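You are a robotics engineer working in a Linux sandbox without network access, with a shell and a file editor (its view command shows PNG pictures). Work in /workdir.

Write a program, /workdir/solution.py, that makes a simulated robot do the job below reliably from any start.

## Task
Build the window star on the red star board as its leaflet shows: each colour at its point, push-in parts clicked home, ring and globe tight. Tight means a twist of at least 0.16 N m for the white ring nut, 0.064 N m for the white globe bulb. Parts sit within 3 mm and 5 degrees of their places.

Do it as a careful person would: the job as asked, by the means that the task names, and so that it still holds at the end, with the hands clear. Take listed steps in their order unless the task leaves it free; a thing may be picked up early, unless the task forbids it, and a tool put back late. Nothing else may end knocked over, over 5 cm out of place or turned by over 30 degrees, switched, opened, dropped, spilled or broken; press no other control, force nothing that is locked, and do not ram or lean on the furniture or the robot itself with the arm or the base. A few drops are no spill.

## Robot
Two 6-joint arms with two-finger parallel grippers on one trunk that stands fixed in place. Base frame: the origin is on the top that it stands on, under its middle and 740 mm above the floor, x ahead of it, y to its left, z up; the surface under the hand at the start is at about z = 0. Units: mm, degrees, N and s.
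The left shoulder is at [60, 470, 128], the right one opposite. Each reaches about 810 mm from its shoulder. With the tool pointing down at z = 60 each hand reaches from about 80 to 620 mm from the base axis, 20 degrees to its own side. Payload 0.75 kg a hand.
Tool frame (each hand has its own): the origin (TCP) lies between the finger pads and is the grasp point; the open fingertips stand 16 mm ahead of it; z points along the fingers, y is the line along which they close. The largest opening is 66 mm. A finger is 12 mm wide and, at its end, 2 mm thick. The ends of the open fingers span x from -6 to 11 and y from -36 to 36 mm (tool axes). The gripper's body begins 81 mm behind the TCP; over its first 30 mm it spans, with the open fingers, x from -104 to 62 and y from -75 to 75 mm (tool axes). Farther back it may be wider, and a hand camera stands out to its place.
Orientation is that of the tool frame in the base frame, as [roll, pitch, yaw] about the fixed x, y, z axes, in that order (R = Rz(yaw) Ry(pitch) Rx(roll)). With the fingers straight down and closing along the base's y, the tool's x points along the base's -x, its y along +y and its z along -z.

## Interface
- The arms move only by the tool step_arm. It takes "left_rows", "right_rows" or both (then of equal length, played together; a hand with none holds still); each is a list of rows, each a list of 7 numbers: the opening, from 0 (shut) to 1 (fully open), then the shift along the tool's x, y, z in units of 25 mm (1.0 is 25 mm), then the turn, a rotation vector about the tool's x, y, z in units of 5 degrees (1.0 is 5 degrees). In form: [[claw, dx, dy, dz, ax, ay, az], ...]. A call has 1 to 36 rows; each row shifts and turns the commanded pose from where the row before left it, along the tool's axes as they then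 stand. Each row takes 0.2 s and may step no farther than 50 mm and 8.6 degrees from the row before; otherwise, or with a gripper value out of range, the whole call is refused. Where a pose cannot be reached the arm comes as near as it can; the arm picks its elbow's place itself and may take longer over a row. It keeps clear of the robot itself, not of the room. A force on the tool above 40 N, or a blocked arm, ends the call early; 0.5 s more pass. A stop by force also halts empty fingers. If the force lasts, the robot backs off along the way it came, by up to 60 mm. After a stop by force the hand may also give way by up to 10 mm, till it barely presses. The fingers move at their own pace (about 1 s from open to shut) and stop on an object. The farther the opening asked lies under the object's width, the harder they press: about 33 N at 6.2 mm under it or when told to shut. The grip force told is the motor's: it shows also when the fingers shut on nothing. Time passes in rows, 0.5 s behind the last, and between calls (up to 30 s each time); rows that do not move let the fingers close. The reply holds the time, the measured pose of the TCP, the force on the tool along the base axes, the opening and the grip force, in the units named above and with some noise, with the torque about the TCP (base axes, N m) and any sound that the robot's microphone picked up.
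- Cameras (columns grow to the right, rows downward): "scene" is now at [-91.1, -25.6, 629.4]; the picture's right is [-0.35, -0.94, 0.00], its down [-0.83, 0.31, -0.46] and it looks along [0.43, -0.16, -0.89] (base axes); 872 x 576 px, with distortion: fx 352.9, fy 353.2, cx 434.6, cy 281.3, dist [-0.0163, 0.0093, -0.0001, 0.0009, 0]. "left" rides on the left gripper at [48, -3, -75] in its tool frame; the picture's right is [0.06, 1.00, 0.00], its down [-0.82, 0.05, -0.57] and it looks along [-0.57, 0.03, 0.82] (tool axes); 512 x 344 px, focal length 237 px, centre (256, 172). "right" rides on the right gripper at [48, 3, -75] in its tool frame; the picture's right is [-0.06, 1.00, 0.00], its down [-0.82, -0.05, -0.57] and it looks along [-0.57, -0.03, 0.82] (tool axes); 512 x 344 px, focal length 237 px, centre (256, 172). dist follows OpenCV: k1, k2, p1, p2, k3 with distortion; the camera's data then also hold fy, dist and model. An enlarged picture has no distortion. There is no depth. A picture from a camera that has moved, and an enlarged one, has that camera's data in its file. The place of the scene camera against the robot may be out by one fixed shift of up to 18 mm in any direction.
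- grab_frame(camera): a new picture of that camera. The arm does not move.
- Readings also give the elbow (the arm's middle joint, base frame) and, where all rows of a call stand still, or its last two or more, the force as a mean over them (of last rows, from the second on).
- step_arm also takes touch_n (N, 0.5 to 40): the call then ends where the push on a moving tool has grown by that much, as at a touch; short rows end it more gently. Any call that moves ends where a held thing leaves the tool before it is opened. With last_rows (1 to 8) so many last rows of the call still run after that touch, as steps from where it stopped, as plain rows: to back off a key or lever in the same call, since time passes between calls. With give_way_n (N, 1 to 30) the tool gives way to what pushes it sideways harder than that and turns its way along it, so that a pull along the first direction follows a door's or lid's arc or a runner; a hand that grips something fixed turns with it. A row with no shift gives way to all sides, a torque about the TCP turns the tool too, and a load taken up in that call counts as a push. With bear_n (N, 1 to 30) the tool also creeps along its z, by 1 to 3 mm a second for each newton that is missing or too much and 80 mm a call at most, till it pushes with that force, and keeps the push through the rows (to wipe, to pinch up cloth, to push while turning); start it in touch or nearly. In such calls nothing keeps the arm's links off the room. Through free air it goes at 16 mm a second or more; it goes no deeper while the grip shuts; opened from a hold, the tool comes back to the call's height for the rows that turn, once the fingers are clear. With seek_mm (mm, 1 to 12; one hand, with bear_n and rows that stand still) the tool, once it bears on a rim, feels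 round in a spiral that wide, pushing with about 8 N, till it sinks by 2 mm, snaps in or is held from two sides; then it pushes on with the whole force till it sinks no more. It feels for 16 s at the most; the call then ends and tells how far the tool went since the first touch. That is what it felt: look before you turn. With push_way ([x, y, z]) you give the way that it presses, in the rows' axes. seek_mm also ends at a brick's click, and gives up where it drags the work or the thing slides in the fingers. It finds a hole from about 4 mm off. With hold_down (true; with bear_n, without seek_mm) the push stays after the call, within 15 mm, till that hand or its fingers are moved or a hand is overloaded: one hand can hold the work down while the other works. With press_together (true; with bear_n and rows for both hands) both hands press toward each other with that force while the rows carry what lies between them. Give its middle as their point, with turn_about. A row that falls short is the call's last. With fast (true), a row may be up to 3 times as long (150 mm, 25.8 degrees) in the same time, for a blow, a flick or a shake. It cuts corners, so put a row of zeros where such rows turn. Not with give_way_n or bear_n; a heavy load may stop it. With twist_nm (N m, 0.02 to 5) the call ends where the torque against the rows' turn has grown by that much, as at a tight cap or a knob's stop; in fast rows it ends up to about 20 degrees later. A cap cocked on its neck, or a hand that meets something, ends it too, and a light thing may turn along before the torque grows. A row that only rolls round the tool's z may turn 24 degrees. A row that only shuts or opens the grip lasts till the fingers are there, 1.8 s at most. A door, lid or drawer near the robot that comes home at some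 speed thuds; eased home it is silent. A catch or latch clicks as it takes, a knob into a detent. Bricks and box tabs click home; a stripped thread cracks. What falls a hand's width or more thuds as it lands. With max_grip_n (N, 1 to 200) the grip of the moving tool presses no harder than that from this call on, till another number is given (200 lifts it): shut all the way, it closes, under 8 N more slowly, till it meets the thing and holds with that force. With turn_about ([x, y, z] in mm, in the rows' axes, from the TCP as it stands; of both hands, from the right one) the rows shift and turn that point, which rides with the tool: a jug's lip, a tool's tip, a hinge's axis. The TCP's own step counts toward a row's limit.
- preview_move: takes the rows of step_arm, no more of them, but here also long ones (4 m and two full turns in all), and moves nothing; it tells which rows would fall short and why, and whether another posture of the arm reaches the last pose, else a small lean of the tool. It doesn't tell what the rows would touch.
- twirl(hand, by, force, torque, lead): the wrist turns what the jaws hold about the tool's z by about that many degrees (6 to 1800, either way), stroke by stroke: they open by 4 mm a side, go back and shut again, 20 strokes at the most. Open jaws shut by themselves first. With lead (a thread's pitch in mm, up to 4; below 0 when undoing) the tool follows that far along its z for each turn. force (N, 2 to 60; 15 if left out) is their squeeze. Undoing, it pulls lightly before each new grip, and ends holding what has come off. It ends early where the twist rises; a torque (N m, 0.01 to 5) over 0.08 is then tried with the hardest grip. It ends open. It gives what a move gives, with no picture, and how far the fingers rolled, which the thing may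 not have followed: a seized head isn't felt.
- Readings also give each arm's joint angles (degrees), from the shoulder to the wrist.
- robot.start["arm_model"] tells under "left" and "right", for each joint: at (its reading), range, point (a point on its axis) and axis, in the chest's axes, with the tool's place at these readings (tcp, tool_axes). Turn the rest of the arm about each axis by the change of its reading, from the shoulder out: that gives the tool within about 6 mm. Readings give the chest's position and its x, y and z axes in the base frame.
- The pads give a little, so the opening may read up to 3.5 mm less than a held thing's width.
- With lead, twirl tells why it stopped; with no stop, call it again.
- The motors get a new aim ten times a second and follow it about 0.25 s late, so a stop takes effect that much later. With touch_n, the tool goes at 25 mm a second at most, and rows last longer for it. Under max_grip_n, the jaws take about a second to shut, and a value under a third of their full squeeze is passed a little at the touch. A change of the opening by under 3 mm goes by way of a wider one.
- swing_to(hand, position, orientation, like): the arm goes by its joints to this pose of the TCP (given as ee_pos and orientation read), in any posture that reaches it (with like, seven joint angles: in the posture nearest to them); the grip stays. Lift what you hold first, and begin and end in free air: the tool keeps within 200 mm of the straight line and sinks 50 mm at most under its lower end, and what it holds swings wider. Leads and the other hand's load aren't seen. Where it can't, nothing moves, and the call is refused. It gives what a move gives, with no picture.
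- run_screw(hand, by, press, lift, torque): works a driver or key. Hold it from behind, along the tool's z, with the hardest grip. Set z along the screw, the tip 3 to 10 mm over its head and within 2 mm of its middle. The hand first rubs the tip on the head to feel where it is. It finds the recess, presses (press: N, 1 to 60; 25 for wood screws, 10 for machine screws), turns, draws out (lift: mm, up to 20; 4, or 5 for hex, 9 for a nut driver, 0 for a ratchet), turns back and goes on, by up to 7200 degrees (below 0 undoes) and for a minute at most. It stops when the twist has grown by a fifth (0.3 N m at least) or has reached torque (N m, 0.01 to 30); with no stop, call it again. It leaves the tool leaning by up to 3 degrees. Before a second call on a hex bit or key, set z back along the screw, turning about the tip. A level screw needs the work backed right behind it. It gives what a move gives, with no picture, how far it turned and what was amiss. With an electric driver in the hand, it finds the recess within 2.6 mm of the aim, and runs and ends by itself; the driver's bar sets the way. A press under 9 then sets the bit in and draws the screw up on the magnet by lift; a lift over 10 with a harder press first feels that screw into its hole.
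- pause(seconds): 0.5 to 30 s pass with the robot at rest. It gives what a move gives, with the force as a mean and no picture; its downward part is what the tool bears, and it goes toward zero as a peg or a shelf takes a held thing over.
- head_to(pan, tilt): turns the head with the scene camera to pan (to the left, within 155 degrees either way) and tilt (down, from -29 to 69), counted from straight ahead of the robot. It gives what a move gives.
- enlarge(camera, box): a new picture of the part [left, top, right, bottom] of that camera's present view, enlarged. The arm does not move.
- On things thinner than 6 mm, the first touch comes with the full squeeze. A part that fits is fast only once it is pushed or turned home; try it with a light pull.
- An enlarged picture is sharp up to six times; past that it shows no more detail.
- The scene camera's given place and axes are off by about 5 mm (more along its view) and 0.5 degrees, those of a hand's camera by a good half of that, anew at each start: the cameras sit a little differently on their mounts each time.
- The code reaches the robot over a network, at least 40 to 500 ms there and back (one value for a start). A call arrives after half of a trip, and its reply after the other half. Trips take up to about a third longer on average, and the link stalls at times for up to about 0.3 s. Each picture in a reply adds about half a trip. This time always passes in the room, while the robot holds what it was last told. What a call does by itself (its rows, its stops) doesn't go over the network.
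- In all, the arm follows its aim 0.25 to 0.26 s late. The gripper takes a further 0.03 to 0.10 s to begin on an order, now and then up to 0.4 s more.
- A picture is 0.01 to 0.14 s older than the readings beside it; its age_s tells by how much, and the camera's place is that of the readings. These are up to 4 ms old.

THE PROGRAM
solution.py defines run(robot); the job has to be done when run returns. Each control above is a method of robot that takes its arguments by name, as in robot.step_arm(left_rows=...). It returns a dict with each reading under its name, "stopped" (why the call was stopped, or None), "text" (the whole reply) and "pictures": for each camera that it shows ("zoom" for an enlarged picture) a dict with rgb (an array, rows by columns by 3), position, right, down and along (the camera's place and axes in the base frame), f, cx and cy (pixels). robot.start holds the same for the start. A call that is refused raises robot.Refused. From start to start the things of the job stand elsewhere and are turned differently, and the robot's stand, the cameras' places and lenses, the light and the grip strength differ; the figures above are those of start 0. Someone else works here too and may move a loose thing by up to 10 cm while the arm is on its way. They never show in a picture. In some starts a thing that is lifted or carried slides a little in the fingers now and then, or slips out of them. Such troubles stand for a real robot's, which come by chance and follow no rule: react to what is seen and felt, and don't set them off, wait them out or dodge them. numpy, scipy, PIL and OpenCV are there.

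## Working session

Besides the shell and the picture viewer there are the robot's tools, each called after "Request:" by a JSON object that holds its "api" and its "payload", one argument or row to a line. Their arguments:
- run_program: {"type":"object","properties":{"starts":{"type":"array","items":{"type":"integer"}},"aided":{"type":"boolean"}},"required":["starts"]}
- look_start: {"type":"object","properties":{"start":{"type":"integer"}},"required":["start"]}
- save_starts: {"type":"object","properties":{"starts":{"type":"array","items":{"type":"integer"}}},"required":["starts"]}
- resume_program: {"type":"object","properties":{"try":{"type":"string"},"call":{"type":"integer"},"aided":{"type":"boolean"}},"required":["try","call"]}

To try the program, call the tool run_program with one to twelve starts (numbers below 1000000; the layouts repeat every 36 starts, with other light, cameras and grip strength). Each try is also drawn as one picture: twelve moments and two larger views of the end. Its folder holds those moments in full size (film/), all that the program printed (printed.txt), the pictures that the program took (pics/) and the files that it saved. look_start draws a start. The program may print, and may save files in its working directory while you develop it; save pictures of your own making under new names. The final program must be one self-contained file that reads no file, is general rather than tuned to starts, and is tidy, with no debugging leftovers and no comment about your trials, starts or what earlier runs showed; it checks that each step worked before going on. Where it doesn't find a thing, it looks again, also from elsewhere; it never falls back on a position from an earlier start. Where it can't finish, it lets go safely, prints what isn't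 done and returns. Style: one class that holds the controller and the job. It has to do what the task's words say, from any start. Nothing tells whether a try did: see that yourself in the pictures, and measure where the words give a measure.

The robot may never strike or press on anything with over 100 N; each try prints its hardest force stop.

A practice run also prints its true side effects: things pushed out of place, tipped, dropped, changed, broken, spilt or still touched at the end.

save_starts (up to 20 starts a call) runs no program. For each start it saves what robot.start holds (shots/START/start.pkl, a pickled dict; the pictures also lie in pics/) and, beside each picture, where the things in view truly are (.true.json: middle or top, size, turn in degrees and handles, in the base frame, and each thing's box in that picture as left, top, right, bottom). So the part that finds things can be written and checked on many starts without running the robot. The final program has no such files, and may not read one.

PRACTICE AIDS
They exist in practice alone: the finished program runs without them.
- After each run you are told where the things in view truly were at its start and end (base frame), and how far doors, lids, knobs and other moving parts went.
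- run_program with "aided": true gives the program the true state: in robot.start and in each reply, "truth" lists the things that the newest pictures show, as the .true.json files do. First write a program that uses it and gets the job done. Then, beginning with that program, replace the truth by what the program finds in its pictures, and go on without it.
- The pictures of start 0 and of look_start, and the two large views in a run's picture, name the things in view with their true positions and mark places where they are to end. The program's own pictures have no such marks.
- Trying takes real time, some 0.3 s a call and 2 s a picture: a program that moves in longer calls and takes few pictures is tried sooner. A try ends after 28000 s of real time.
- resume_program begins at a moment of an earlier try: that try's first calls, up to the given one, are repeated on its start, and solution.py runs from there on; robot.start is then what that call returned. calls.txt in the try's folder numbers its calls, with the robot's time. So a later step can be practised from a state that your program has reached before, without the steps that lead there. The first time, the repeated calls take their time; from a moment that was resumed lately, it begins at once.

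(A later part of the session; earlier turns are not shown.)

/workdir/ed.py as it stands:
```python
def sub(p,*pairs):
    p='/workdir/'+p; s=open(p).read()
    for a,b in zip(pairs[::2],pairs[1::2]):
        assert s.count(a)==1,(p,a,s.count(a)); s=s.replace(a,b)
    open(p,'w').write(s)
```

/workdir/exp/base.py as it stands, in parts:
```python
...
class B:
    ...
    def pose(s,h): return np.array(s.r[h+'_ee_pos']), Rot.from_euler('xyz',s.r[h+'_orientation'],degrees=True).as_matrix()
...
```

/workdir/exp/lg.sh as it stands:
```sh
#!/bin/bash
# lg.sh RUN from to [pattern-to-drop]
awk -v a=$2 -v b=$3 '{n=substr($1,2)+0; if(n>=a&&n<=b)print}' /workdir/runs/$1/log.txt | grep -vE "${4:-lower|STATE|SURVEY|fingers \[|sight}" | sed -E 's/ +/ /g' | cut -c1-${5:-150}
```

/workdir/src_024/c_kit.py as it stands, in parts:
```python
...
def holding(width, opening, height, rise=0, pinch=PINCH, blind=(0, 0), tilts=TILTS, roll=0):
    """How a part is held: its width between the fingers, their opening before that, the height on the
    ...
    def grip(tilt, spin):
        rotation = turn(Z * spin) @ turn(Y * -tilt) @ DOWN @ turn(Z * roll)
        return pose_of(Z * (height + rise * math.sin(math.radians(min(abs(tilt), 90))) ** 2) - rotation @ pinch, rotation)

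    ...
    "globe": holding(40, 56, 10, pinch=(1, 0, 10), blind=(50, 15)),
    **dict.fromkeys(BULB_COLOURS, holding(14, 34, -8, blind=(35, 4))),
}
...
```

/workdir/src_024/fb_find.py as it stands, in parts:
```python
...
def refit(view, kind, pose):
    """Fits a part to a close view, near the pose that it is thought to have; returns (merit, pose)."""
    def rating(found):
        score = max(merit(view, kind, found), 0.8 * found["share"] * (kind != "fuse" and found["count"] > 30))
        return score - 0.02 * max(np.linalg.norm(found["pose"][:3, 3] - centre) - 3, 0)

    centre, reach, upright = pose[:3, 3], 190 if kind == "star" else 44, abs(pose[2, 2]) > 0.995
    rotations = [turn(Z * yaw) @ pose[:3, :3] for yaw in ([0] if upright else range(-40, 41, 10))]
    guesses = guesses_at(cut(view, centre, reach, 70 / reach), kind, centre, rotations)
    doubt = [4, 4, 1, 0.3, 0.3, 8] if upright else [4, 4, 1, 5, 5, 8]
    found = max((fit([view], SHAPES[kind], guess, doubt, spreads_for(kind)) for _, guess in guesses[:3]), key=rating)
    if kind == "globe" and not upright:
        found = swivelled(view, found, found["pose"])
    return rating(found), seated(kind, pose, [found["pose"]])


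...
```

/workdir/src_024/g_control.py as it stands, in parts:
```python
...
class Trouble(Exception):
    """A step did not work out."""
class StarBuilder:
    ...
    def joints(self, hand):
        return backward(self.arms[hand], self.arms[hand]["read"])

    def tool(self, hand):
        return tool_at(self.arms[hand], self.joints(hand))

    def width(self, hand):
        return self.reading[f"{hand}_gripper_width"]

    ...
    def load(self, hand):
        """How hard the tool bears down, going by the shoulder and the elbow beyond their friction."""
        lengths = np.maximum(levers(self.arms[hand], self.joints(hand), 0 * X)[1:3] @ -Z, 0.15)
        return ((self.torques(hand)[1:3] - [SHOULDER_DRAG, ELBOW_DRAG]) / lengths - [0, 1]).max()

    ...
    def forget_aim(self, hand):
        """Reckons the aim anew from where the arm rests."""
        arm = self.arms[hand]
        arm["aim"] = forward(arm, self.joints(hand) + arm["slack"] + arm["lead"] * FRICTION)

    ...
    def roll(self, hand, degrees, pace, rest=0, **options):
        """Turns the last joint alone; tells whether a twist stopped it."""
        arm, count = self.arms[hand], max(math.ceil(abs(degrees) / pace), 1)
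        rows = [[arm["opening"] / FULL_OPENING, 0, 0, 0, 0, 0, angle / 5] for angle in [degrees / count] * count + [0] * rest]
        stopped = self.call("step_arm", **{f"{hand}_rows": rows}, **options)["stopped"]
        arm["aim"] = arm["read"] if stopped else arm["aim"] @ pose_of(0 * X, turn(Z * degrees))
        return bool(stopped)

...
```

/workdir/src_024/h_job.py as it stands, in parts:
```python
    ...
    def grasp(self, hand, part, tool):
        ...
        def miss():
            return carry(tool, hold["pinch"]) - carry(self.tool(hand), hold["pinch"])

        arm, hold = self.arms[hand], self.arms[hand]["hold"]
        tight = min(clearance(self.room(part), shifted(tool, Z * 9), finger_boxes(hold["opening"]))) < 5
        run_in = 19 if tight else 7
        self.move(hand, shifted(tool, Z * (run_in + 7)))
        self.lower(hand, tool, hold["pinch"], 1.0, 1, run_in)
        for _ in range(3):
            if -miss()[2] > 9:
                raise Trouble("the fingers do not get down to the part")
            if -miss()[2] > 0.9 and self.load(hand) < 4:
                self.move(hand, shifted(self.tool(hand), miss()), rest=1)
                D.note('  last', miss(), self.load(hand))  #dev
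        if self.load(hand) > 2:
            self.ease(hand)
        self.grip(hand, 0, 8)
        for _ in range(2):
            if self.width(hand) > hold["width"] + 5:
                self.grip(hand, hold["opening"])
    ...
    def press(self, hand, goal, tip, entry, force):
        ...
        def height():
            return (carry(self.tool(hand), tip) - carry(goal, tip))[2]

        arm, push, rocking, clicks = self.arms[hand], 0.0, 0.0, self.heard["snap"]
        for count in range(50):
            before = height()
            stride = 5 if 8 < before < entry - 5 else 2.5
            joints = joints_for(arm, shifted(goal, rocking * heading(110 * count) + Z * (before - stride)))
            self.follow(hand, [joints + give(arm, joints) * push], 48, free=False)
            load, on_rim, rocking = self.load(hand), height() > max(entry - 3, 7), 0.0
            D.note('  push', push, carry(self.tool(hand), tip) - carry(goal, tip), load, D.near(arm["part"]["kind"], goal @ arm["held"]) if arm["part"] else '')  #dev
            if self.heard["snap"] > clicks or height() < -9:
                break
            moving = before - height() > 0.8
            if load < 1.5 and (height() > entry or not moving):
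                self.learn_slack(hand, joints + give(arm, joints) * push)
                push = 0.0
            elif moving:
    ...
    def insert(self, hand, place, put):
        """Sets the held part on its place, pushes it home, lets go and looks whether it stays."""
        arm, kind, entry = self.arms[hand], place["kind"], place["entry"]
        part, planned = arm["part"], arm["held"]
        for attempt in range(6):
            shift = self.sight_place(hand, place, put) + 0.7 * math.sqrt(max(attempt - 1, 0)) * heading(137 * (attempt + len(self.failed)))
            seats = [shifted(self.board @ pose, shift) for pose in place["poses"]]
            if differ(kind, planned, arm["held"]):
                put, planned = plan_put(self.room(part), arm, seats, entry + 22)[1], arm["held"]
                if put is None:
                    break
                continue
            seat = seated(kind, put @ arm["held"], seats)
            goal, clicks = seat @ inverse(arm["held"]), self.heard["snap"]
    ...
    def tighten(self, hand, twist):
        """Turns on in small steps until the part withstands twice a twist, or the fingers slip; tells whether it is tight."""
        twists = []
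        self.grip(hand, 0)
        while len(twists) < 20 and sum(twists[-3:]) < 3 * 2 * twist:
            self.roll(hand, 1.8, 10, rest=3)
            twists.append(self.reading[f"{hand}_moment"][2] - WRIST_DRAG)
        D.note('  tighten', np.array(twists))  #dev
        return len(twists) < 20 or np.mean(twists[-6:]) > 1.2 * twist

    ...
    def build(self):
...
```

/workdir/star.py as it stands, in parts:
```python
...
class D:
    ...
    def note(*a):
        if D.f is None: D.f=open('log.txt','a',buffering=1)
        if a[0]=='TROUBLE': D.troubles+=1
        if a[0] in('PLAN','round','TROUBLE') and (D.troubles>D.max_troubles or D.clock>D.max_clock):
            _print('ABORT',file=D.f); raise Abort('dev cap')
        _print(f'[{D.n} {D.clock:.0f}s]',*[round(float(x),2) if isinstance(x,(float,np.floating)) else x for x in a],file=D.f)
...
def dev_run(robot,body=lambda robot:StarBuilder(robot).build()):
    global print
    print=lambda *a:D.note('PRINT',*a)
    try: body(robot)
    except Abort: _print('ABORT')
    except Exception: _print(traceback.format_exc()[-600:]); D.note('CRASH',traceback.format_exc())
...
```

```bash
cd /workdir && cat exp/pops.py | head -30; python exp/pops.py $(cd runs; ls -d 024_start*) | head -70; exp/lg.sh 024_start4 689 850 'STATE|SURVEY|fingers \[|sight|lower' 120
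```

```text
import sys,re; sys.path[:0]=['/workdir']
from dev import *
for run in sys.argv[1:]:
    C=calls(run); L=open(f'runs/{run}/log.txt').read().split('\n'); out=[]
    for j,l in enumerate(L):
        m=re.match(r'\[(\d+) \d+s\] PLAN (\w+).*tilts \d+ \d+ (\d+)',l)
        if m: tilt=m.group(3)
        m=re.match(r'\[(\d+) \d+s\] grip ([\d.]+)',l)
        if m: w0=m.group(2)
        m=re.match(r'\[(\d+) \d+s\] +push ([\d.]+) \[(.*?)\] ([-\d.]+)',l)
        if m: load=m.group(4); off=np.array(m.group(3).split(),float)
        m=re.match(r'\[(\d+) \d+s\] PRESSED (yellow|red|blue|orange|purple) 0 ([-\d.]+) (\d|snap)?',l)
        if m:
            n=int(m.group(1)); f=sorted(x for x in glob.glob(f'runs/{run}/v*_held_*.pkl') if int(x.split('/v')[-1][:4])<=n)[-1]; d=pickle.load(open(f,'rb'))
            h=np.linalg.inv(d['pose'])@[3.7,0,13,1]; t=np.degrees(np.arctan2(d['pose'][0,2],-d['pose'][2,2]))
            xo=(d['pose'][:3,:3]@[h[0],h[1],0])[0]
            print(run[9:],m.group(2)[:3],f't{t:.0f} h{h[2]+27:.1f} x{xo:.1f} w{w0}>{C[n-1][2]["right_gripper_width"]} load {float(load):.0f} off {np.hypot(*off[:2]):.1f}',[C[i][2].get('heard') or '' for i in range(n-1,n+3)])
0 yel t25 h17.9 x-0.5 w14.8>14.8 load 4 off 0.9 ['snap', '', '', '']
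0 red t-25 h15.1 x0.1 w14.2>14.1 load 12 off 0.3 ['snap', 'pop', '', '']
0 blu t-14 h16.2 x-0.1 w14.2>14.2 load 5 off 0.3 ['snap', '', '', '']
0 ora t-14 h16.8 x-2.0 w14.2>14.2 load 5 off 0.6 ['snap', '', '', '']
0 pur t-15 h16.4 x-0.3 w14.2>14.2 load 5 off 0.7 ['snap', '', '', '']
11 yel t-14 h17.6 x-0.6 w14.7>14.7 load 2 off 0.8 ['snap', '', '', '']
11 red t-15 h17.5 x-1.1 w14.9>14.9 load 8 off 0.5 ['snap', '', '', '']
11 blu t-13 h16.4 x0.2 w14.3>14.3 load -3 off 0.6 ['snap', '', '', '']
11 ora t-14 h19.6 x-1.6 w16.4>15.3 load 9 off 0.4 ['snap', '', '', '']
11 pur t-15 h19.0 x-0.6 w15.3>15.3 load 2 off 0.4 ['snap', '', '', '']
12 yel t-36 h18.2 x-0.3 w15.8>15.5 load 3 off 0.4 ['snap', '', '', '']
12 red t-15 h17.1 x0.1 w14.7>14.7 load 3 off 0.6 ['snap', '', '', '']
12 blu t-14 h17.0 x-0.2 w14.9>14.9 load 1 off 0.3 ['snap', '', '', '']
12 ora t-13 h16.7 x0.3 w14.9>14.9 load 5 off 0.5 ['snap', '', '', '']
12 pur t-15 h16.1 x-1.0 w14.7>14.7 load 4 off 0.7 ['snap', '', '', '']
14 yel t-11 h16.1 x1.5 w14.4>14.4 load 3 off 0.5 ['snap', '', '', '']
14 red t-14 h17.2 x-0.2 w14.6>14.6 load 6 off 0.5 ['snap', '', '', '']
14 blu t-15 h17.1 x-0.6 w14.6>14.6 load 4 off 0.3 ['snap', '', '', '']
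14 ora t-14 h19.1 x-0.2 w15.7>15.5 load 4 off 0.2 ['snap', '', '', '']
14 pur t-15 h17.8 x0.3 w15.1>15.1 load 7 off 0.6 ['snap', '', '', '']
15 yel t-14 h18.2 x-0.5 w15.1>15.1 load 6 off 0.2 ['snap', '', '', '']
15 red t-15 h18.5 x0.2 w15.6>15.6 load 5 off 0.3 ['snap', '', '', '']
15 blu t-13 h16.2 x1.0 w14.6>14.6 load 8 off 0.4 ['snap', '', '', '']
15 ora t0 h18.4 x0.1 w15.1>15.1 load 6 off 0.3 ['snap', '', '', '']
15 pur t-14 h16.6 x0.8 w15.1>15.1 load 7 off 0.3 ['snap', '', '', '']
16 yel t-14 h17.5 x-0.8 w15.4>15.4 load 9 off 0.9 ['snap', '', '', '']
16 red t-14 h18.4 x-0.9 w15.4>15.4 load 8 off 0.8 ['snap', '', '', '']
16 blu t-16 h17.9 x-1.1 w15.1>15.1 load 3 off 0.5 ['snap', '', '', '']
16 ora t-14 h16.9 x-1.0 w14.6>14.6 load 6 off 0.4 ['snap', '', '', '']
16 pur t-14 h18.2 x-2.0 w15.1>15.1 load 6 off 0.2 ['snap', '', '', '']
17 yel t-15 h18.0 x0.2 w14.7>14.7 load 9 off 0.8 ['snap', '', '', '']
17 red t-12 h15.5 x-0.9 w14.7>14.7 load 3 off 0.4 ['snap', '', '', '']
17 blu t-15 h18.5 x0.7 w15.3>15.3 load 3 off 0.2 ['snap', '', '', '']
17 ora t-15 h17.9 x0.1 w14.7>14.7 load 0 off 0.6 ['snap', '', '', '']
17 pur t-15 h17.7 x-1.1 w14.7>14.7 load 6 off 0.6 ['snap', '', '', '']
3 yel t-14 h17.8 x-0.6 w14.9>14.9 load 5 off 0.9 ['snap', '', '', '']
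3 red t-15 h17.5 x1.6 w14.9>14.9 load 3 off 0.5 ['snap', '', '', '']
3 blu t-15 h17.3 x0.1 w14.7>14.7 load 4 off 0.7 ['snap', '', '', '']
3 ora t-15 h17.9 x-2.1 w14.9>14.9 load 7 off 0.5 ['snap', '', '', '']
3 pur t-15 h16.1 x-0.4 w14.7>14.7 load 5 off 0.6 ['snap', '', '', '']
4 yel t-14 h16.2 x-1.7 w14.1>14.1 load 9 off 0.6 ['snap', '', '', '']
4 red t-15 h17.7 x-2.6 w14.3>14.3 load 11 off 0.3 ['snap', '', '', '']
4 blu t-13 h15.4 x-1.8 w14.1>14.1 load 6 off 0.1 ['snap', 'pop', '', '']
4 ora t-14 h16.1 x-0.2 w14.3>14.3 load 4 off 0.3 ['snap', '', '', '']
4 pur t-12 h12.7 x0.4 w14.1>14.1 load 30 off 0.2 ['', '', '', '']
5 yel t-15 h18.4 x1.2 w15.0>15.0 load 5 off 0.3 ['snap', '', '', '']
5 red t-14 h16.7 x-0.2 w14.5>14.5 load 2 off 0.4 ['snap', '', '', '']
5 blu t-55 h16.4 x0.1 w15.8>15.8 load 4 off 0.3 ['snap', '', '', '']
5 ora t-14 h17.7 x-0.2 w15.0>15.0 load 7 off 0.1 ['snap', '', '', '']
5 pur t-15 h16.6 x-0.5 w14.8>14.5 load 2 off 0.5 ['snap', '', '', '']
6 yel t-25 h18.8 x0.7 w15.5>15.5 load 5 off 0.2 ['snap', '', '', '']
6 red t-54 h18.0 x0.0 w16.4>16.4 load 8 off 2.2 ['snap', '', '', '']
6 blu t-14 h16.9 x-0.5 w14.3>14.3 load 7 off 0.3 ['snap', '', '', '']
6 ora t-15 h17.0 x0.6 w14.6>14.6 load 10 off 0.4 ['snap', '', '', '']
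6 pur t-14 h17.0 x1.0 w14.6>14.6 load 5 off 0.4 ['snap', '', '', '']
9 yel t14 h22.4 x1.8 w15.0>15.0 load 3 off 1.2 ['snap', '', '', '']
9 red t-14 h18.3 x1.9 w14.7>14.7 load 7 off 1.3 ['snap', '', '', '']
9 blu t-55 h17.8 x0.3 w16.4>16.2 load 1 off 0.6 ['snap', '', '', '']
9 ora t-14 h18.9 x0.4 w15.3>15.3 load 5 off 0.6 ['snap', '', '', '']
9 pur t-15 h17.8 x-0.4 w14.4>14.4 load 4 off 1.2 ['snap', '', '', '']
[689 917s] PLAN blue right 0.83 [ 481.38 -525.33 38. ] tilts 0 15 15 open 34 rest None merit 1.19 1
[691 923s] look blue [ 0.65 -1.45 0.34 -0.07 0.09 0. ] 0.73 err [ 2.1 -2.1 0.3] tilt 0/0
[697 930s] last [-0.29 0.94 1.21] -0.06
[699 933s] grip 14.1 [ 0.27 -0.02 -1.32 -0.2 -0.03 -0.09] err [ 2.1 -2.1 0.3] tilt 0/0
[702 940s] held [ 0.96 -0.04 -2.64 0.13 -1.68 -0.03] 0.55 err [-0.7 0.3 1.2] tilt 4/4
[702 940s] mouth [0.09 1.03 0.03] 0.69 29.16
[709 948s] push 0.0 [ 0.3 1.11 14.2 ] 0.95 T [316, -40, 92] 1 97
[710 949s] push 0.0 [-0.08 -0.09 11.17] 0.53 T [316, -41, 89] 1 97
[711 950s] push 0.0 [-0.34 0.05 8.59] -0.26 T [316, -41, 86] 1 97
[712 951s] push 0.0 [-0.09 -0.34 5.48] 0.24 T [316, -41, 83] 1 97
[713 952s] push 0.0 [-0.2 -0.2 2.98] -0.02 T [316, -41, 81] 1 97
[714 953s] push 0.0 [0.04 0.25 1.7 ] 2.18 T [316, -41, 79] 1 97
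[715 954s] > step_arm {'heard': 'snap'} 
[715 954s] push 0.0 [-0.06 0.05 1.2 ] 5.95 T [316, -41, 79] 1 97
[715 954s] PRESSED blue 0 1.2 1
[716 955s] > step_arm {'heard': 'pop'} 
[718 957s] AGAIN blue 1
[725 966s] last [-1.2 1.08 -0.67] 0.32
[727 969s] grip 14.3 [-0.64 -0.02 -0.18 -0.04 -0.01 0.52] err [-0.9 0.7 -1. ] tilt 0/1
[728 970s] > step_arm {'heard': 'snap'} 
[728 970s] push 0.0 [-0.37 0.52 -1.18] 2.44 
[731 973s] PLAN orange right 0.82 [ 446.31 -225.81 38. ] tilts 0 15 15 open 34 rest None merit 1.2 0
[733 976s] look orange [-0.55 -0.18 0.14 -0.14 -0.2 0. ] 0.79 
[739 984s] last [ 0.16 -0.45 0.67] 0.88
[741 987s] grip 14.3 [-1.29 -0.04 -1.39 -0.33 0.1 -0.08] 
[744 991s] held [ 0.79 -0.02 -1.49 0.98 -0.64 -0.26] 0.53 
[744 991s] mouth [-0.96 0.8 -0.05] 0.75 62.94
[749 998s] push 0.0 [ 1.42 -0.02 16.09] -0.77 
[750 999s] push 0.0 [ 0.6 -0.8 11.9] 0.34 
[751 1000s] push 0.0 [0.02 0.33 7.98] 0.6 
[752 1000s] push 0.0 [-0.2 -0.34 3.58] 0.32 
[753 1001s] > step_arm {'heard': 'snap'} 
[753 1001s] push 0.0 [-0.26 -0.08 1.08] 4.17 
[753 1001s] PRESSED orange 0 1.08 1
[756 1005s] PLAN purple right 1.33 [ 196.23 -271.8 27. ] tilts 0 15 15 open 34 rest None merit 1.2 0
[758 1009s] look purple [-0.42 -0.39 -0.78 -0.05 0.11 0. ] 0.88 
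[765 1018s] last [0.51 0.73 3.78] -1.31
[767 1021s] grip 14.1 [-2.22 0.06 -4.08 0.44 -0.64 0.06] 
[770 1025s] held [ 0.9 0.01 -2.09 -0.17 -2.17 0.09] 0.53 
[770 1025s] mouth [-0.94 -0.36 -0.13] 0.63 52.99
[775 1031s] push 0.0 [-0.56 0.17 14.23] -0.72 
[776 1032s] push 0.0 [ 0.4 -0.19 10.86] 0.91 
[777 1033s] push 0.0 [0.38 0.18 7.68] 0.41 
[778 1034s] push 0.0 [ 0.01 -0.16 4.78] 1.43 
[779 1034s] push 0.0 [0.37 0.24 3.99] 7.6 
[780 1035s] push 2.0 [0.34 0.41 3.71] 11.49 
[781 1036s] push 4.0 [0.34 0.31 3.71] 12.34 
[782 1037s] push 6.0 [0.37 0.33 3.62] 14.54 
[783 1038s] push 10.0 [0.28 0.37 3.55] 18.5 
[784 1039s] push 14.0 [0.27 0.27 3.64] 26.21 
[785 1040s] push 18.0 [0.15 0.21 3.66] 26.14 
[786 1041s] push 22.0 [0.15 0.1 3.56] 30.23 
[786 1041s] PRESSED purple 0 3.56 0
[790 1045s] held [-0.1 -0.08 0.12 0.11 1.35 -0.02] 0.53 
[790 1045s] mouth [-0.69 -0.04 -0.09] 0.62 52.24
[796 1053s] push 0.0 [ 0.53 0.54 12.21] -0.42 
[797 1054s] push 0.0 [ 0.46 -0.13 10.94] 0.98 
[798 1054s] push 0.0 [ 0.36 -0.24 10.53] 3.59 
[799 1055s] push 2.0 [-0.41 -1.37 6.13] -0.07 
[800 1056s] push 0 [-0. -0.66 4.14] 0.38 
[801 1057s] push 0 [ 0.14 -0.55 3.85] 5.77 
[802 1058s] push 2 [ 0.15 -0.45 3.75] 7.6 
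[803 1059s] push 4 [ 0.15 -0.45 3.75] 10.25 
[804 1060s] push 6 [ 0.24 -0.32 3.57] 13.28 
[805 1061s] push 10 [ 0.17 -0.3 3.57] 15.85 
[806 1062s] push 14 [ 0.32 -0.28 3.38] 22.31 
[807 1063s] push 18 [ 0.16 -0.51 3.26] 23.87 
[808 1064s] push 22 [ 0.15 -0.47 3.28] 28.6 
[809 1064s] push 26 [ 0.15 -0.57 3.18] 33.6 
[809 1064s] PRESSED purple 1 3.18 0
[813 1069s] look purple [-0.45 -0.7 2.07 -0.05 0.09 -0. ] 0.81 
[813 1069s] AGAIN purple 1
[821 1079s] last [ 0.66 -0.3 -0.23] 0.45
[823 1082s] grip 14.1 [-1.36 -0. -2.34 -0.11 -0.19 -0.27] 
[824 1083s] push 0.0 [0.05 0.1 0.01] 7.5 
[825 1084s] push 2.0 [0.05 0.1 0.01] 9.26 
[826 1085s] push 4.0 [ 0.08 0.1 -0.09] 10.07 
[827 1086s] push 6.0 [ 0.01 0.01 -0.08] 11.28 
[828 1086s] push 10.0 [ 0.01 0.01 -0.08] 16.66 
[829 1087s] push 14.0 [ 0. -0.07 -0.17] 20.08 
[830 1088s] push 18.0 [ 0.01 -0.08 -0.27] 24.91 
[833 1093s] AGAIN purple 1
[840 1101s] last [-1. 0.5 -0.45] 0.66
[842 1104s] grip 14.3 [ 0.68 -0.01 -0.16 0.03 -0.26 0.25] 
[843 1105s] push 0.0 [ 0.59 0.45 -0.42] 2.71 
[844 1106s] > step_arm {'heard': 'snap'} 
[844 1106s] push 2.0 [ 0.14 0.24 -1.23] 3.75 
[847 1109s] PLAN globe right 2.95 [ 324.02 -479.87 41. ] tilts 0 25 25 open 56 rest None merit 1.08 0
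[849 1113s] look globe [-0.29 -1.33 2.03 -0.09 -0.2 0. ] 0.9 err [ 0.7 -2. 2. ] tilt 0/0
```

```bash
cd /workdir && exp/lg.sh 024_start11 233 400 'STATE|SURVEY|fingers \[|lower|PRINT' 130 | awk '/push/{c++; if(c%3) next} {print}'; exp/lg.sh 024_start12 255 335 'STATE|SURVEY|fingers \[|lower|PRINT' 130 | awk '/push/{c++; if(c%3) next} {print}'
```

```text
[233 356s] PLAN sleeve right 12.28 [ 185.2 -444.22 20. ] tilts 0 35 35 open 32 rest None merit 1.16 0
[235 360s] look sleeve [-0.79 -0.12 -0.1 0.08 -0.03 -0. ] 0.99 
[241 368s] last [0.66 0.23 0.34] -1.21
[243 372s] grip 14.7 [-0.68 0.01 -1.01 -0.2 -0.04 -0.01] 
[246 377s] sight [ 0.74 0.94 -0.66 -0.16 -0.07 -0.25] 0.89 53.61
[247 377s] held [ 2.23 -0.5 1.82 1.35 5.77 0.93] 0.59 
[254 388s] push 0.0 [-0.22 0.92 11.79] 2.73 
[256 390s] PRESSED sleeve 0 11.07 0
[260 395s] sight [ 0.23 0.39 -0.63 -0.04 -0.02 -0.17] 0.86 58.72
[261 395s] held [-0.04 0.03 0.04 -0.11 0. 0. ] 0.59 
[268 406s] push 0.0 [ 0.22 0.12 14.22] -0.89 
[271 409s] push 2.0 [ 0.19 1.15 11.42] 12.07 
[271 409s] PRESSED sleeve 1 11.42 0
[275 414s] sight [ 0.15 0.33 -0.72 -0.16 -0.03 -0.1 ] 0.88 60.13
[276 414s] held [-0. -0.02 -0.03 0.03 0. 0.04] 0.59 
[285 427s] push 2.0 [-0.5 1.14 11.27] 12.43 
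[285 427s] PRESSED sleeve 2 11.27 0
[289 432s] sight [ 0.2 0.47 -0.38 -0.09 0.05 -0.06] 0.86 59.42
[290 432s] held [ 0.02 0.03 -0.02 -0.07 0. 0.01] 0.59 
[304 452s] push 0.0 [-1.55 0.82 9.65] 2.33 
[307 455s] push 0.0 [-1.92 1.01 3.04] 1.47 
[310 459s] push 2.0 [-2.4 0.98 0.75] 8.55 
[312 461s] > step_arm {'heard': 'snap'} 
[312 461s] PRESSED sleeve 3 0.11 1
[315 466s] PLAN star left 7.78 [396.69 209.76 11.29] tilts 0 25 25 open 58 rest None merit 1.17 0
[318 475s] sight [ 5.22 6.42 -5.65 2.37 -2.36 -3.3 ] 0.75 108.26
[320 479s] sight [-0.13 0.66 -0.53 0.11 0.03 0.04] 0.76 92.67
[322 484s] sight [ 0.07 0.09 -0.18 0.07 -0.09 -0.06] 0.81 89.6
[324 488s] sight [ 1.25 0.7 -0.28 -0.18 -0.41 0.37] 0.73 135.21
[326 492s] look star [-0.04 -0.85 2.13 -0.19 -0.11 -0.06] 0.77 err [-9.4 0.1 -5.6] tilt 0/0
[332 500s] last [-0.29 0.47 0.36] 0.85
[334 504s] grip 41.2 [-0.56 0.04 -0.34 -0.15 -0.14 0.2 ] err [-9.4 2.1 -5.6] tilt 0/0
[336 508s] > step_arm {'stopped': 'stopped in row 9 (left hand): the held thing left the tool; the commanded pose is now the measu
[336 508s] TROUBLE star stopped in row 9 (left hand): the held thing left the tool; the commanded pose is now the measured one
[345 517s] PLAN star left 7.78 [402.35 183.22 11.32] tilts 0 25 25 open 58 rest None merit 1.17 0
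[347 528s] look star [-0.91 -0.7 2.25 -0.01 0.28 0.06] 0.7 err [-10.6 0.7 -5.4] tilt 0/0
[353 537s] last [ 0.01 -0.3 -0.16] 0.78
[355 541s] grip 40.1 [-0.26 -0.02 -0.24 -0.04 0.21 -0.35] err [-11.6 0.7 -5.4] tilt 0/0
[358 546s] held [ 0.1 0.03 -0.33 -0.29 -0.5 -0.28] 0.86 err [-12.4 -0.5 -6.6] tilt 1/1
[371 564s] push 0.0 [-0.84 -0.3 36.24] -0.43 T [385, -85, 80] 0 -90
[374 568s] push 0.0 [ 0.16 -1.43 28.89] -2.5 T [386, -86, 73] 0 -90
[377 571s] push 0.0 [ 0.79 -0.52 25.47] 6.22 T [386, -85, 69] 0 -90
[378 572s] PRESSED star 0 25.48 0
[382 577s] held [ 0.11 0.04 -0.08 -0.06 0.2 -0.18] 0.82 err [-13.1 -0.7 -6.4] tilt 0/0
[390 589s] push 0.0 [ 0.03 -0.21 27.37] -0.81 T [386, -85, 71] 0 -90
[393 592s] push 0.0 [ 0.2 0.49 10.28] 0.58 T [386, -84, 54] 0 -90
[396 596s] push 0.0 [ 0.63 -0.31 1.71] 2.93 T [386, -85, 45] 0 -90
[399 599s] push 2.0 [ 0.58 -0.37 1.71] 5.61 T [386, -85, 45] 0 -90
[399 599s] PRESSED star 1 1.71 0
[255 327s] PLAN star left 7.91 [393.15 236.51 11.25] tilts 0 25 25 open 58 rest None merit 1.17 0
[258 336s] look star [-3.4 -0.19 0.35 -0.01 -0.28 0.15] 0.83 err [-12.9 0.9 -7.4] tilt 1/0
[264 344s] last [ 0.4 0.82 -0.31] -0.76
[266 347s] grip 41.2 [ 1.23 -0.07 -0.54 0.24 -0.09 -0.45] err [-12.9 0.9 -7.4] tilt 1/0
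[269 353s] held [ 3.16 0.1 -0.96 -0.18 0. 0.57] 0.75 err [ -3.3 -10.1 -7. ] tilt 1/2
[278 363s] push 0.0 [-0.14 0.26 33.04] -0.04 T [375, -75, 78] 3 -18
[281 366s] push 0.0 [ 1.16 0.07 24.32] 6.4 T [377, -76, 69] 0 -18
[281 366s] PRESSED star 0 24.32 0
[285 369s] held [ 0.45 -0.1 -1.17 0.07 0.62 0.32] 0.82 err [-2.9 -9.9 -6.6] tilt 1/1
[306 394s] push 0.0 [ 1.34 0.33 33.49] -0.76 T [377, -76, 78] 1 -18
[309 397s] push 0.0 [ 1.72 0.01 24.86] 3.06 T [378, -76, 69] 0 -18
[310 398s] PRESSED star 1 24.87 0
[314 401s] held [ 0.11 -0. -0.13 0.39 0.42 0.37] 0.82 err [-3.3 -9.7 -6.8] tilt 1/1
[321 410s] push 0.0 [ 0.78 0.54 33.3 ] -0.84 T [377, -77, 78] 2 -18
[324 413s] push 0.0 [ 1.4 0.52 25.89] 1.5 T [377, -77, 70] 1 -18
[327 416s] push 0.0 [ 1.19 1.25 13.71] -0.09 T [377, -76, 58] 1 -18
[330 418s] push 0.0 [0.48 1.36 3.43] 0.33 T [376, -76, 48] 1 -18
[333 421s] push 0.0 [1.18 0.83 1.12] 3.25 T [377, -76, 45] 0 -18
[334 422s] PRESSED star 2 1.11 0
```

```bash
cd /workdir && exp/lg.sh 024_start11 837 905 'STATE|fingers \[|lower|PRINT' 130;  exp/lg.sh 024_start5 762 820 'STATE|SURVEY|fingers \[|lower|PRINT' 130 | awk '/push/{c++; if(c%2) next} {print}'
```

```text
[837 1300s] PLAN globe right 12.92 [ 355.8 -621.73 30.2 ] tilts 180 35 15 open 56 rest [180.13 -85.71 16.63] merit 1.22 0
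[839 1319s] look globe [-0.78 -0.22 -1.63 -0.31 0.01 0. ] 1.06 err [-0.5 -0.8 -1.4] tilt 180/180
[845 1328s] last [ 1.01 -0. 0.65] 0.05
[847 1332s] grip 37.8 [ 1.4 -0.04 -0.93 -0.22 -0.27 -0.1 ] err [-0.5 -0.8 -1.4] tilt 180/180
[854 1347s] push 0.0 [-0.02 0.79 4.04] 0.01 T [179, -84, 31] 129 104
[855 1348s] push 0.0 [-0.29 0.46 1.96] 0.71 T [179, -84, 28] 130 105
[856 1349s] push 0.0 [-0.38 0.36 -0.24] 1.38 T [179, -84, 26] 130 106
[857 1350s] push 0.0 [-0.39 0.36 -0.54] 4.48 T [179, -84, 26] 130 106
[860 1355s] PLAN globe right 5.13 [180.13 -85.71 16.63] tilts 70 35 35 open 56 rest None merit 1.0 0
[862 1358s] look globe [ -9.22 10.89 2.8 -6.06 22.42 -61.59] -0.23 err [-14.9 39.2 2.4] tilt 86/70
[862 1358s] TROUBLE globe the part is not where it was
[877 1368s] SURVEY 20 globe [ 186 -113 18] m0.86 t61+++++
[877 1368s] PLAN globe right 3.26 [ 186.12 -113.29 18.24] tilts 61 36 25 open 56 rest None merit 0.86 5
[879 1383s] look globe [-0.29 -1.35 -2.33 -0.26 2. -3.55] 0.97 err [ 0. -0.6 -1.1] tilt 62/70
[885 1395s] last [ 0.3 0.2 -0.07] 1.03
[887 1399s] grip 37.6 [-0.11 -0.04 -3.78 0.43 -0.46 0.35] err [ 0. -0.6 -0.1] tilt 62/71
[890 1406s] held [ 0.89 0.4 -0.48 -1.4 9.89 0.82] 0.63 err [0.8 0.2 0.6] tilt 10/9
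[890 1406s] mouth [0.98 0.5 0.68] 0.74 58.88
[892 1409s] held [ 0.06 -0.03 -0.03 0.17 0.01 -0.11] 0.6 err [ 0.6 -0.2 1. ] tilt 0/0
[892 1409s] mouth [0.7 0.44 0.81] 0.71 59.7
[897 1417s] push 0.0 [-0.71 -0.29 10.56] 0.85 T [374, -84, 105] 0 -119
[898 1419s] push 0.0 [0.34 0.99 8.33] -0.13 T [375, -84, 102] 0 -119
[899 1420s] push 0.0 [0.47 1.03 5.63] 4.95 T [375, -83, 100] 1 -119
[900 1421s] push 0.0 [0.24 0.96 3.03] -0.26 T [374, -84, 97] 0 -119
[901 1422s] push 0.0 [-0.08 0.64 0.01] 3.91 T [374, -84, 94] 0 -119
[902 1423s] push 0.0 [-0.29 0.63 -0.28] 7.63 T [374, -84, 94] 0 -119
[902 1423s] PRESSED globe 1 -0.28 0
[762 1053s] PLAN globe right 2.83 [ 366.53 -247.71 41. ] tilts 0 25 25 open 56 rest None merit 1.06 0
[764 1055s] look globe [-1.52 0.21 0.86 0.1 -0.34 -0. ] 0.83 err [-0.4 -0.2 0.9] tilt 0/0
[771 1064s] grip 38.5 [-0.49 0.01 0.13 -0.03 -0.1 0.1 ] err [-1.4 -0.2 0.9] tilt 0/1
[774 1069s] held [ 0.89 0.22 -1. -1.06 4.06 0.66] 0.54 err [-0.4 -0.9 0.4] tilt 5/2
[774 1069s] mouth [ 0.04 -0.34 0.32] 0.65 44.98
[787 1084s] push 0.0 [0.92 0.04 9.2 ] 0.77 T [376, -84, 103] 4 53
[789 1086s] push 2.0 [2.32 1.52 9.29] 5.98 T [376, -83, 103] 2 53
[791 1088s] push 6.0 [1.89 1.12 9.16] 8.01 T [376, -84, 103] 3 53
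[791 1088s] PRESSED globe 0 9.16 0
[795 1092s] held [-0.01 -0.05 -0.04 0.4 -0. -0.21] 0.53 err [-0.4 -0. 1. ] tilt 5/2
[795 1092s] mouth [-0.27 -0.33 0.39] 0.63 53.29
[808 1109s] push 0.0 [0.35 0.34 9.18] 0.11 T [374, -84, 103] 3 53
[810 1110s] push 0.0 [-1.01 -0.29 3.98] 0.04 T [373, -85, 98] 1 53
[812 1112s] push 0.0 [-0.9 -0.26 0.01] 6.97 T [373, -85, 94] 0 53
[812 1112s] PRESSED globe 1 0.01 0
[816 1117s] look globe [-0.43 0.52 -0.15 0.06 -0.08 0. ] 0.8 err [-0.4 0.5 0.2] tilt 0/0
```

```bash
cd /workdir && python - <<'E'
from ed import sub
sub('src/c_kit.py','holding(14, 34, -8, blind=(35, 4))','holding(15, 34, -5.8, -2, blind=(35, 4))')
sub('src/h_job.py',
'height() > max(entry - 3, 7), 0.0','height() > np.clip(entry - 3, 5.5, 11), 0.0',
'+ 0.7 * math.sqrt(max(attempt - 1, 0))','+ math.sqrt(max(attempt - 1, 0))',
'if -miss()[2] > 0.9 and self.load(hand) < 4:','if not -2.2 < -miss()[2] < 0.9 and self.load(hand) < 4:',
'while len(twists) < 20 and','while len(twists) < 28 and',
'self.roll(hand, 1.8, 10, rest=3)','self.roll(hand, 1.3, 10, rest=3)',
'return len(twists) < 20 or','return len(twists) < 28 or')
sub('src/fb_find.py',
'''    doubt = [4, 4, 1, 0.3, 0.3, 8] if upright else [4, 4, 1, 5, 5, 8]
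''','''    level = upright or kind == "fuse" and abs(pose[2, 2]) < 0.1
    doubt = [4, 4, 1, 0.3, 0.3, 8] if level else [4, 4, 1, 5, 5, 8]
''')
E
cat > exp/drop.py <<'E'
class Dropper(StarBuilder):
    def swing(self,hand,stops):
        arm=self.arms[hand]; n=sum(p['placed'] for p in self.parts)
        if arm['part'] and n in self.drops:
            f=self.drops.pop(n); P=[self.joints(hand)]+list(stops)
            L=np.cumsum([0]+[np.abs(b-a)[:3].max()+1e-6 for a,b in zip(P,P[1:])]); t=f*L[-1]
            q=np.array([np.interp(t,L,[p[j] for p in P]) for j in range(6)])
            super().swing(hand,[p for p,l in zip(P[1:],L[1:]) if l<t]+[q])
            D.note('DROP',arm['part']['kind'],self.tool(hand)[:3,3])
            self.grip(hand,self.width(hand)+14); self.grip(hand,0); self.forget_aim(hand)
            raise Trouble('TEST: the held thing left the tool')
        super().swing(hand,stops)
def body(robot):
    b=Dropper(robot); rng=np.random.default_rng(int(abs(robot.start['right_ee_pos'][0]*10+robot.start['left_ee_pos'][1]*1000+robot.start['pictures']['scene']['rgb'].sum())))
    groups=[[0],[1],[2,3,4,5,6],[8],[9,10,11,12,13],[14,15,16,17,18],[19]]
    b.drops={int(rng.choice(groups[g])):rng.uniform(.1,1) for g in rng.choice(7,3,replace=False,p=np.array([1,1,2,1,2,2,1])/10)}
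    D.max_troubles=16; D.max_clock=2300; D.note('DROPS',b.drops); b.build()
def run(robot): dev_run(robot,body)
E
./mk.sh exp/drop.py; python -c "import solution"
```

```text
(no output)
```

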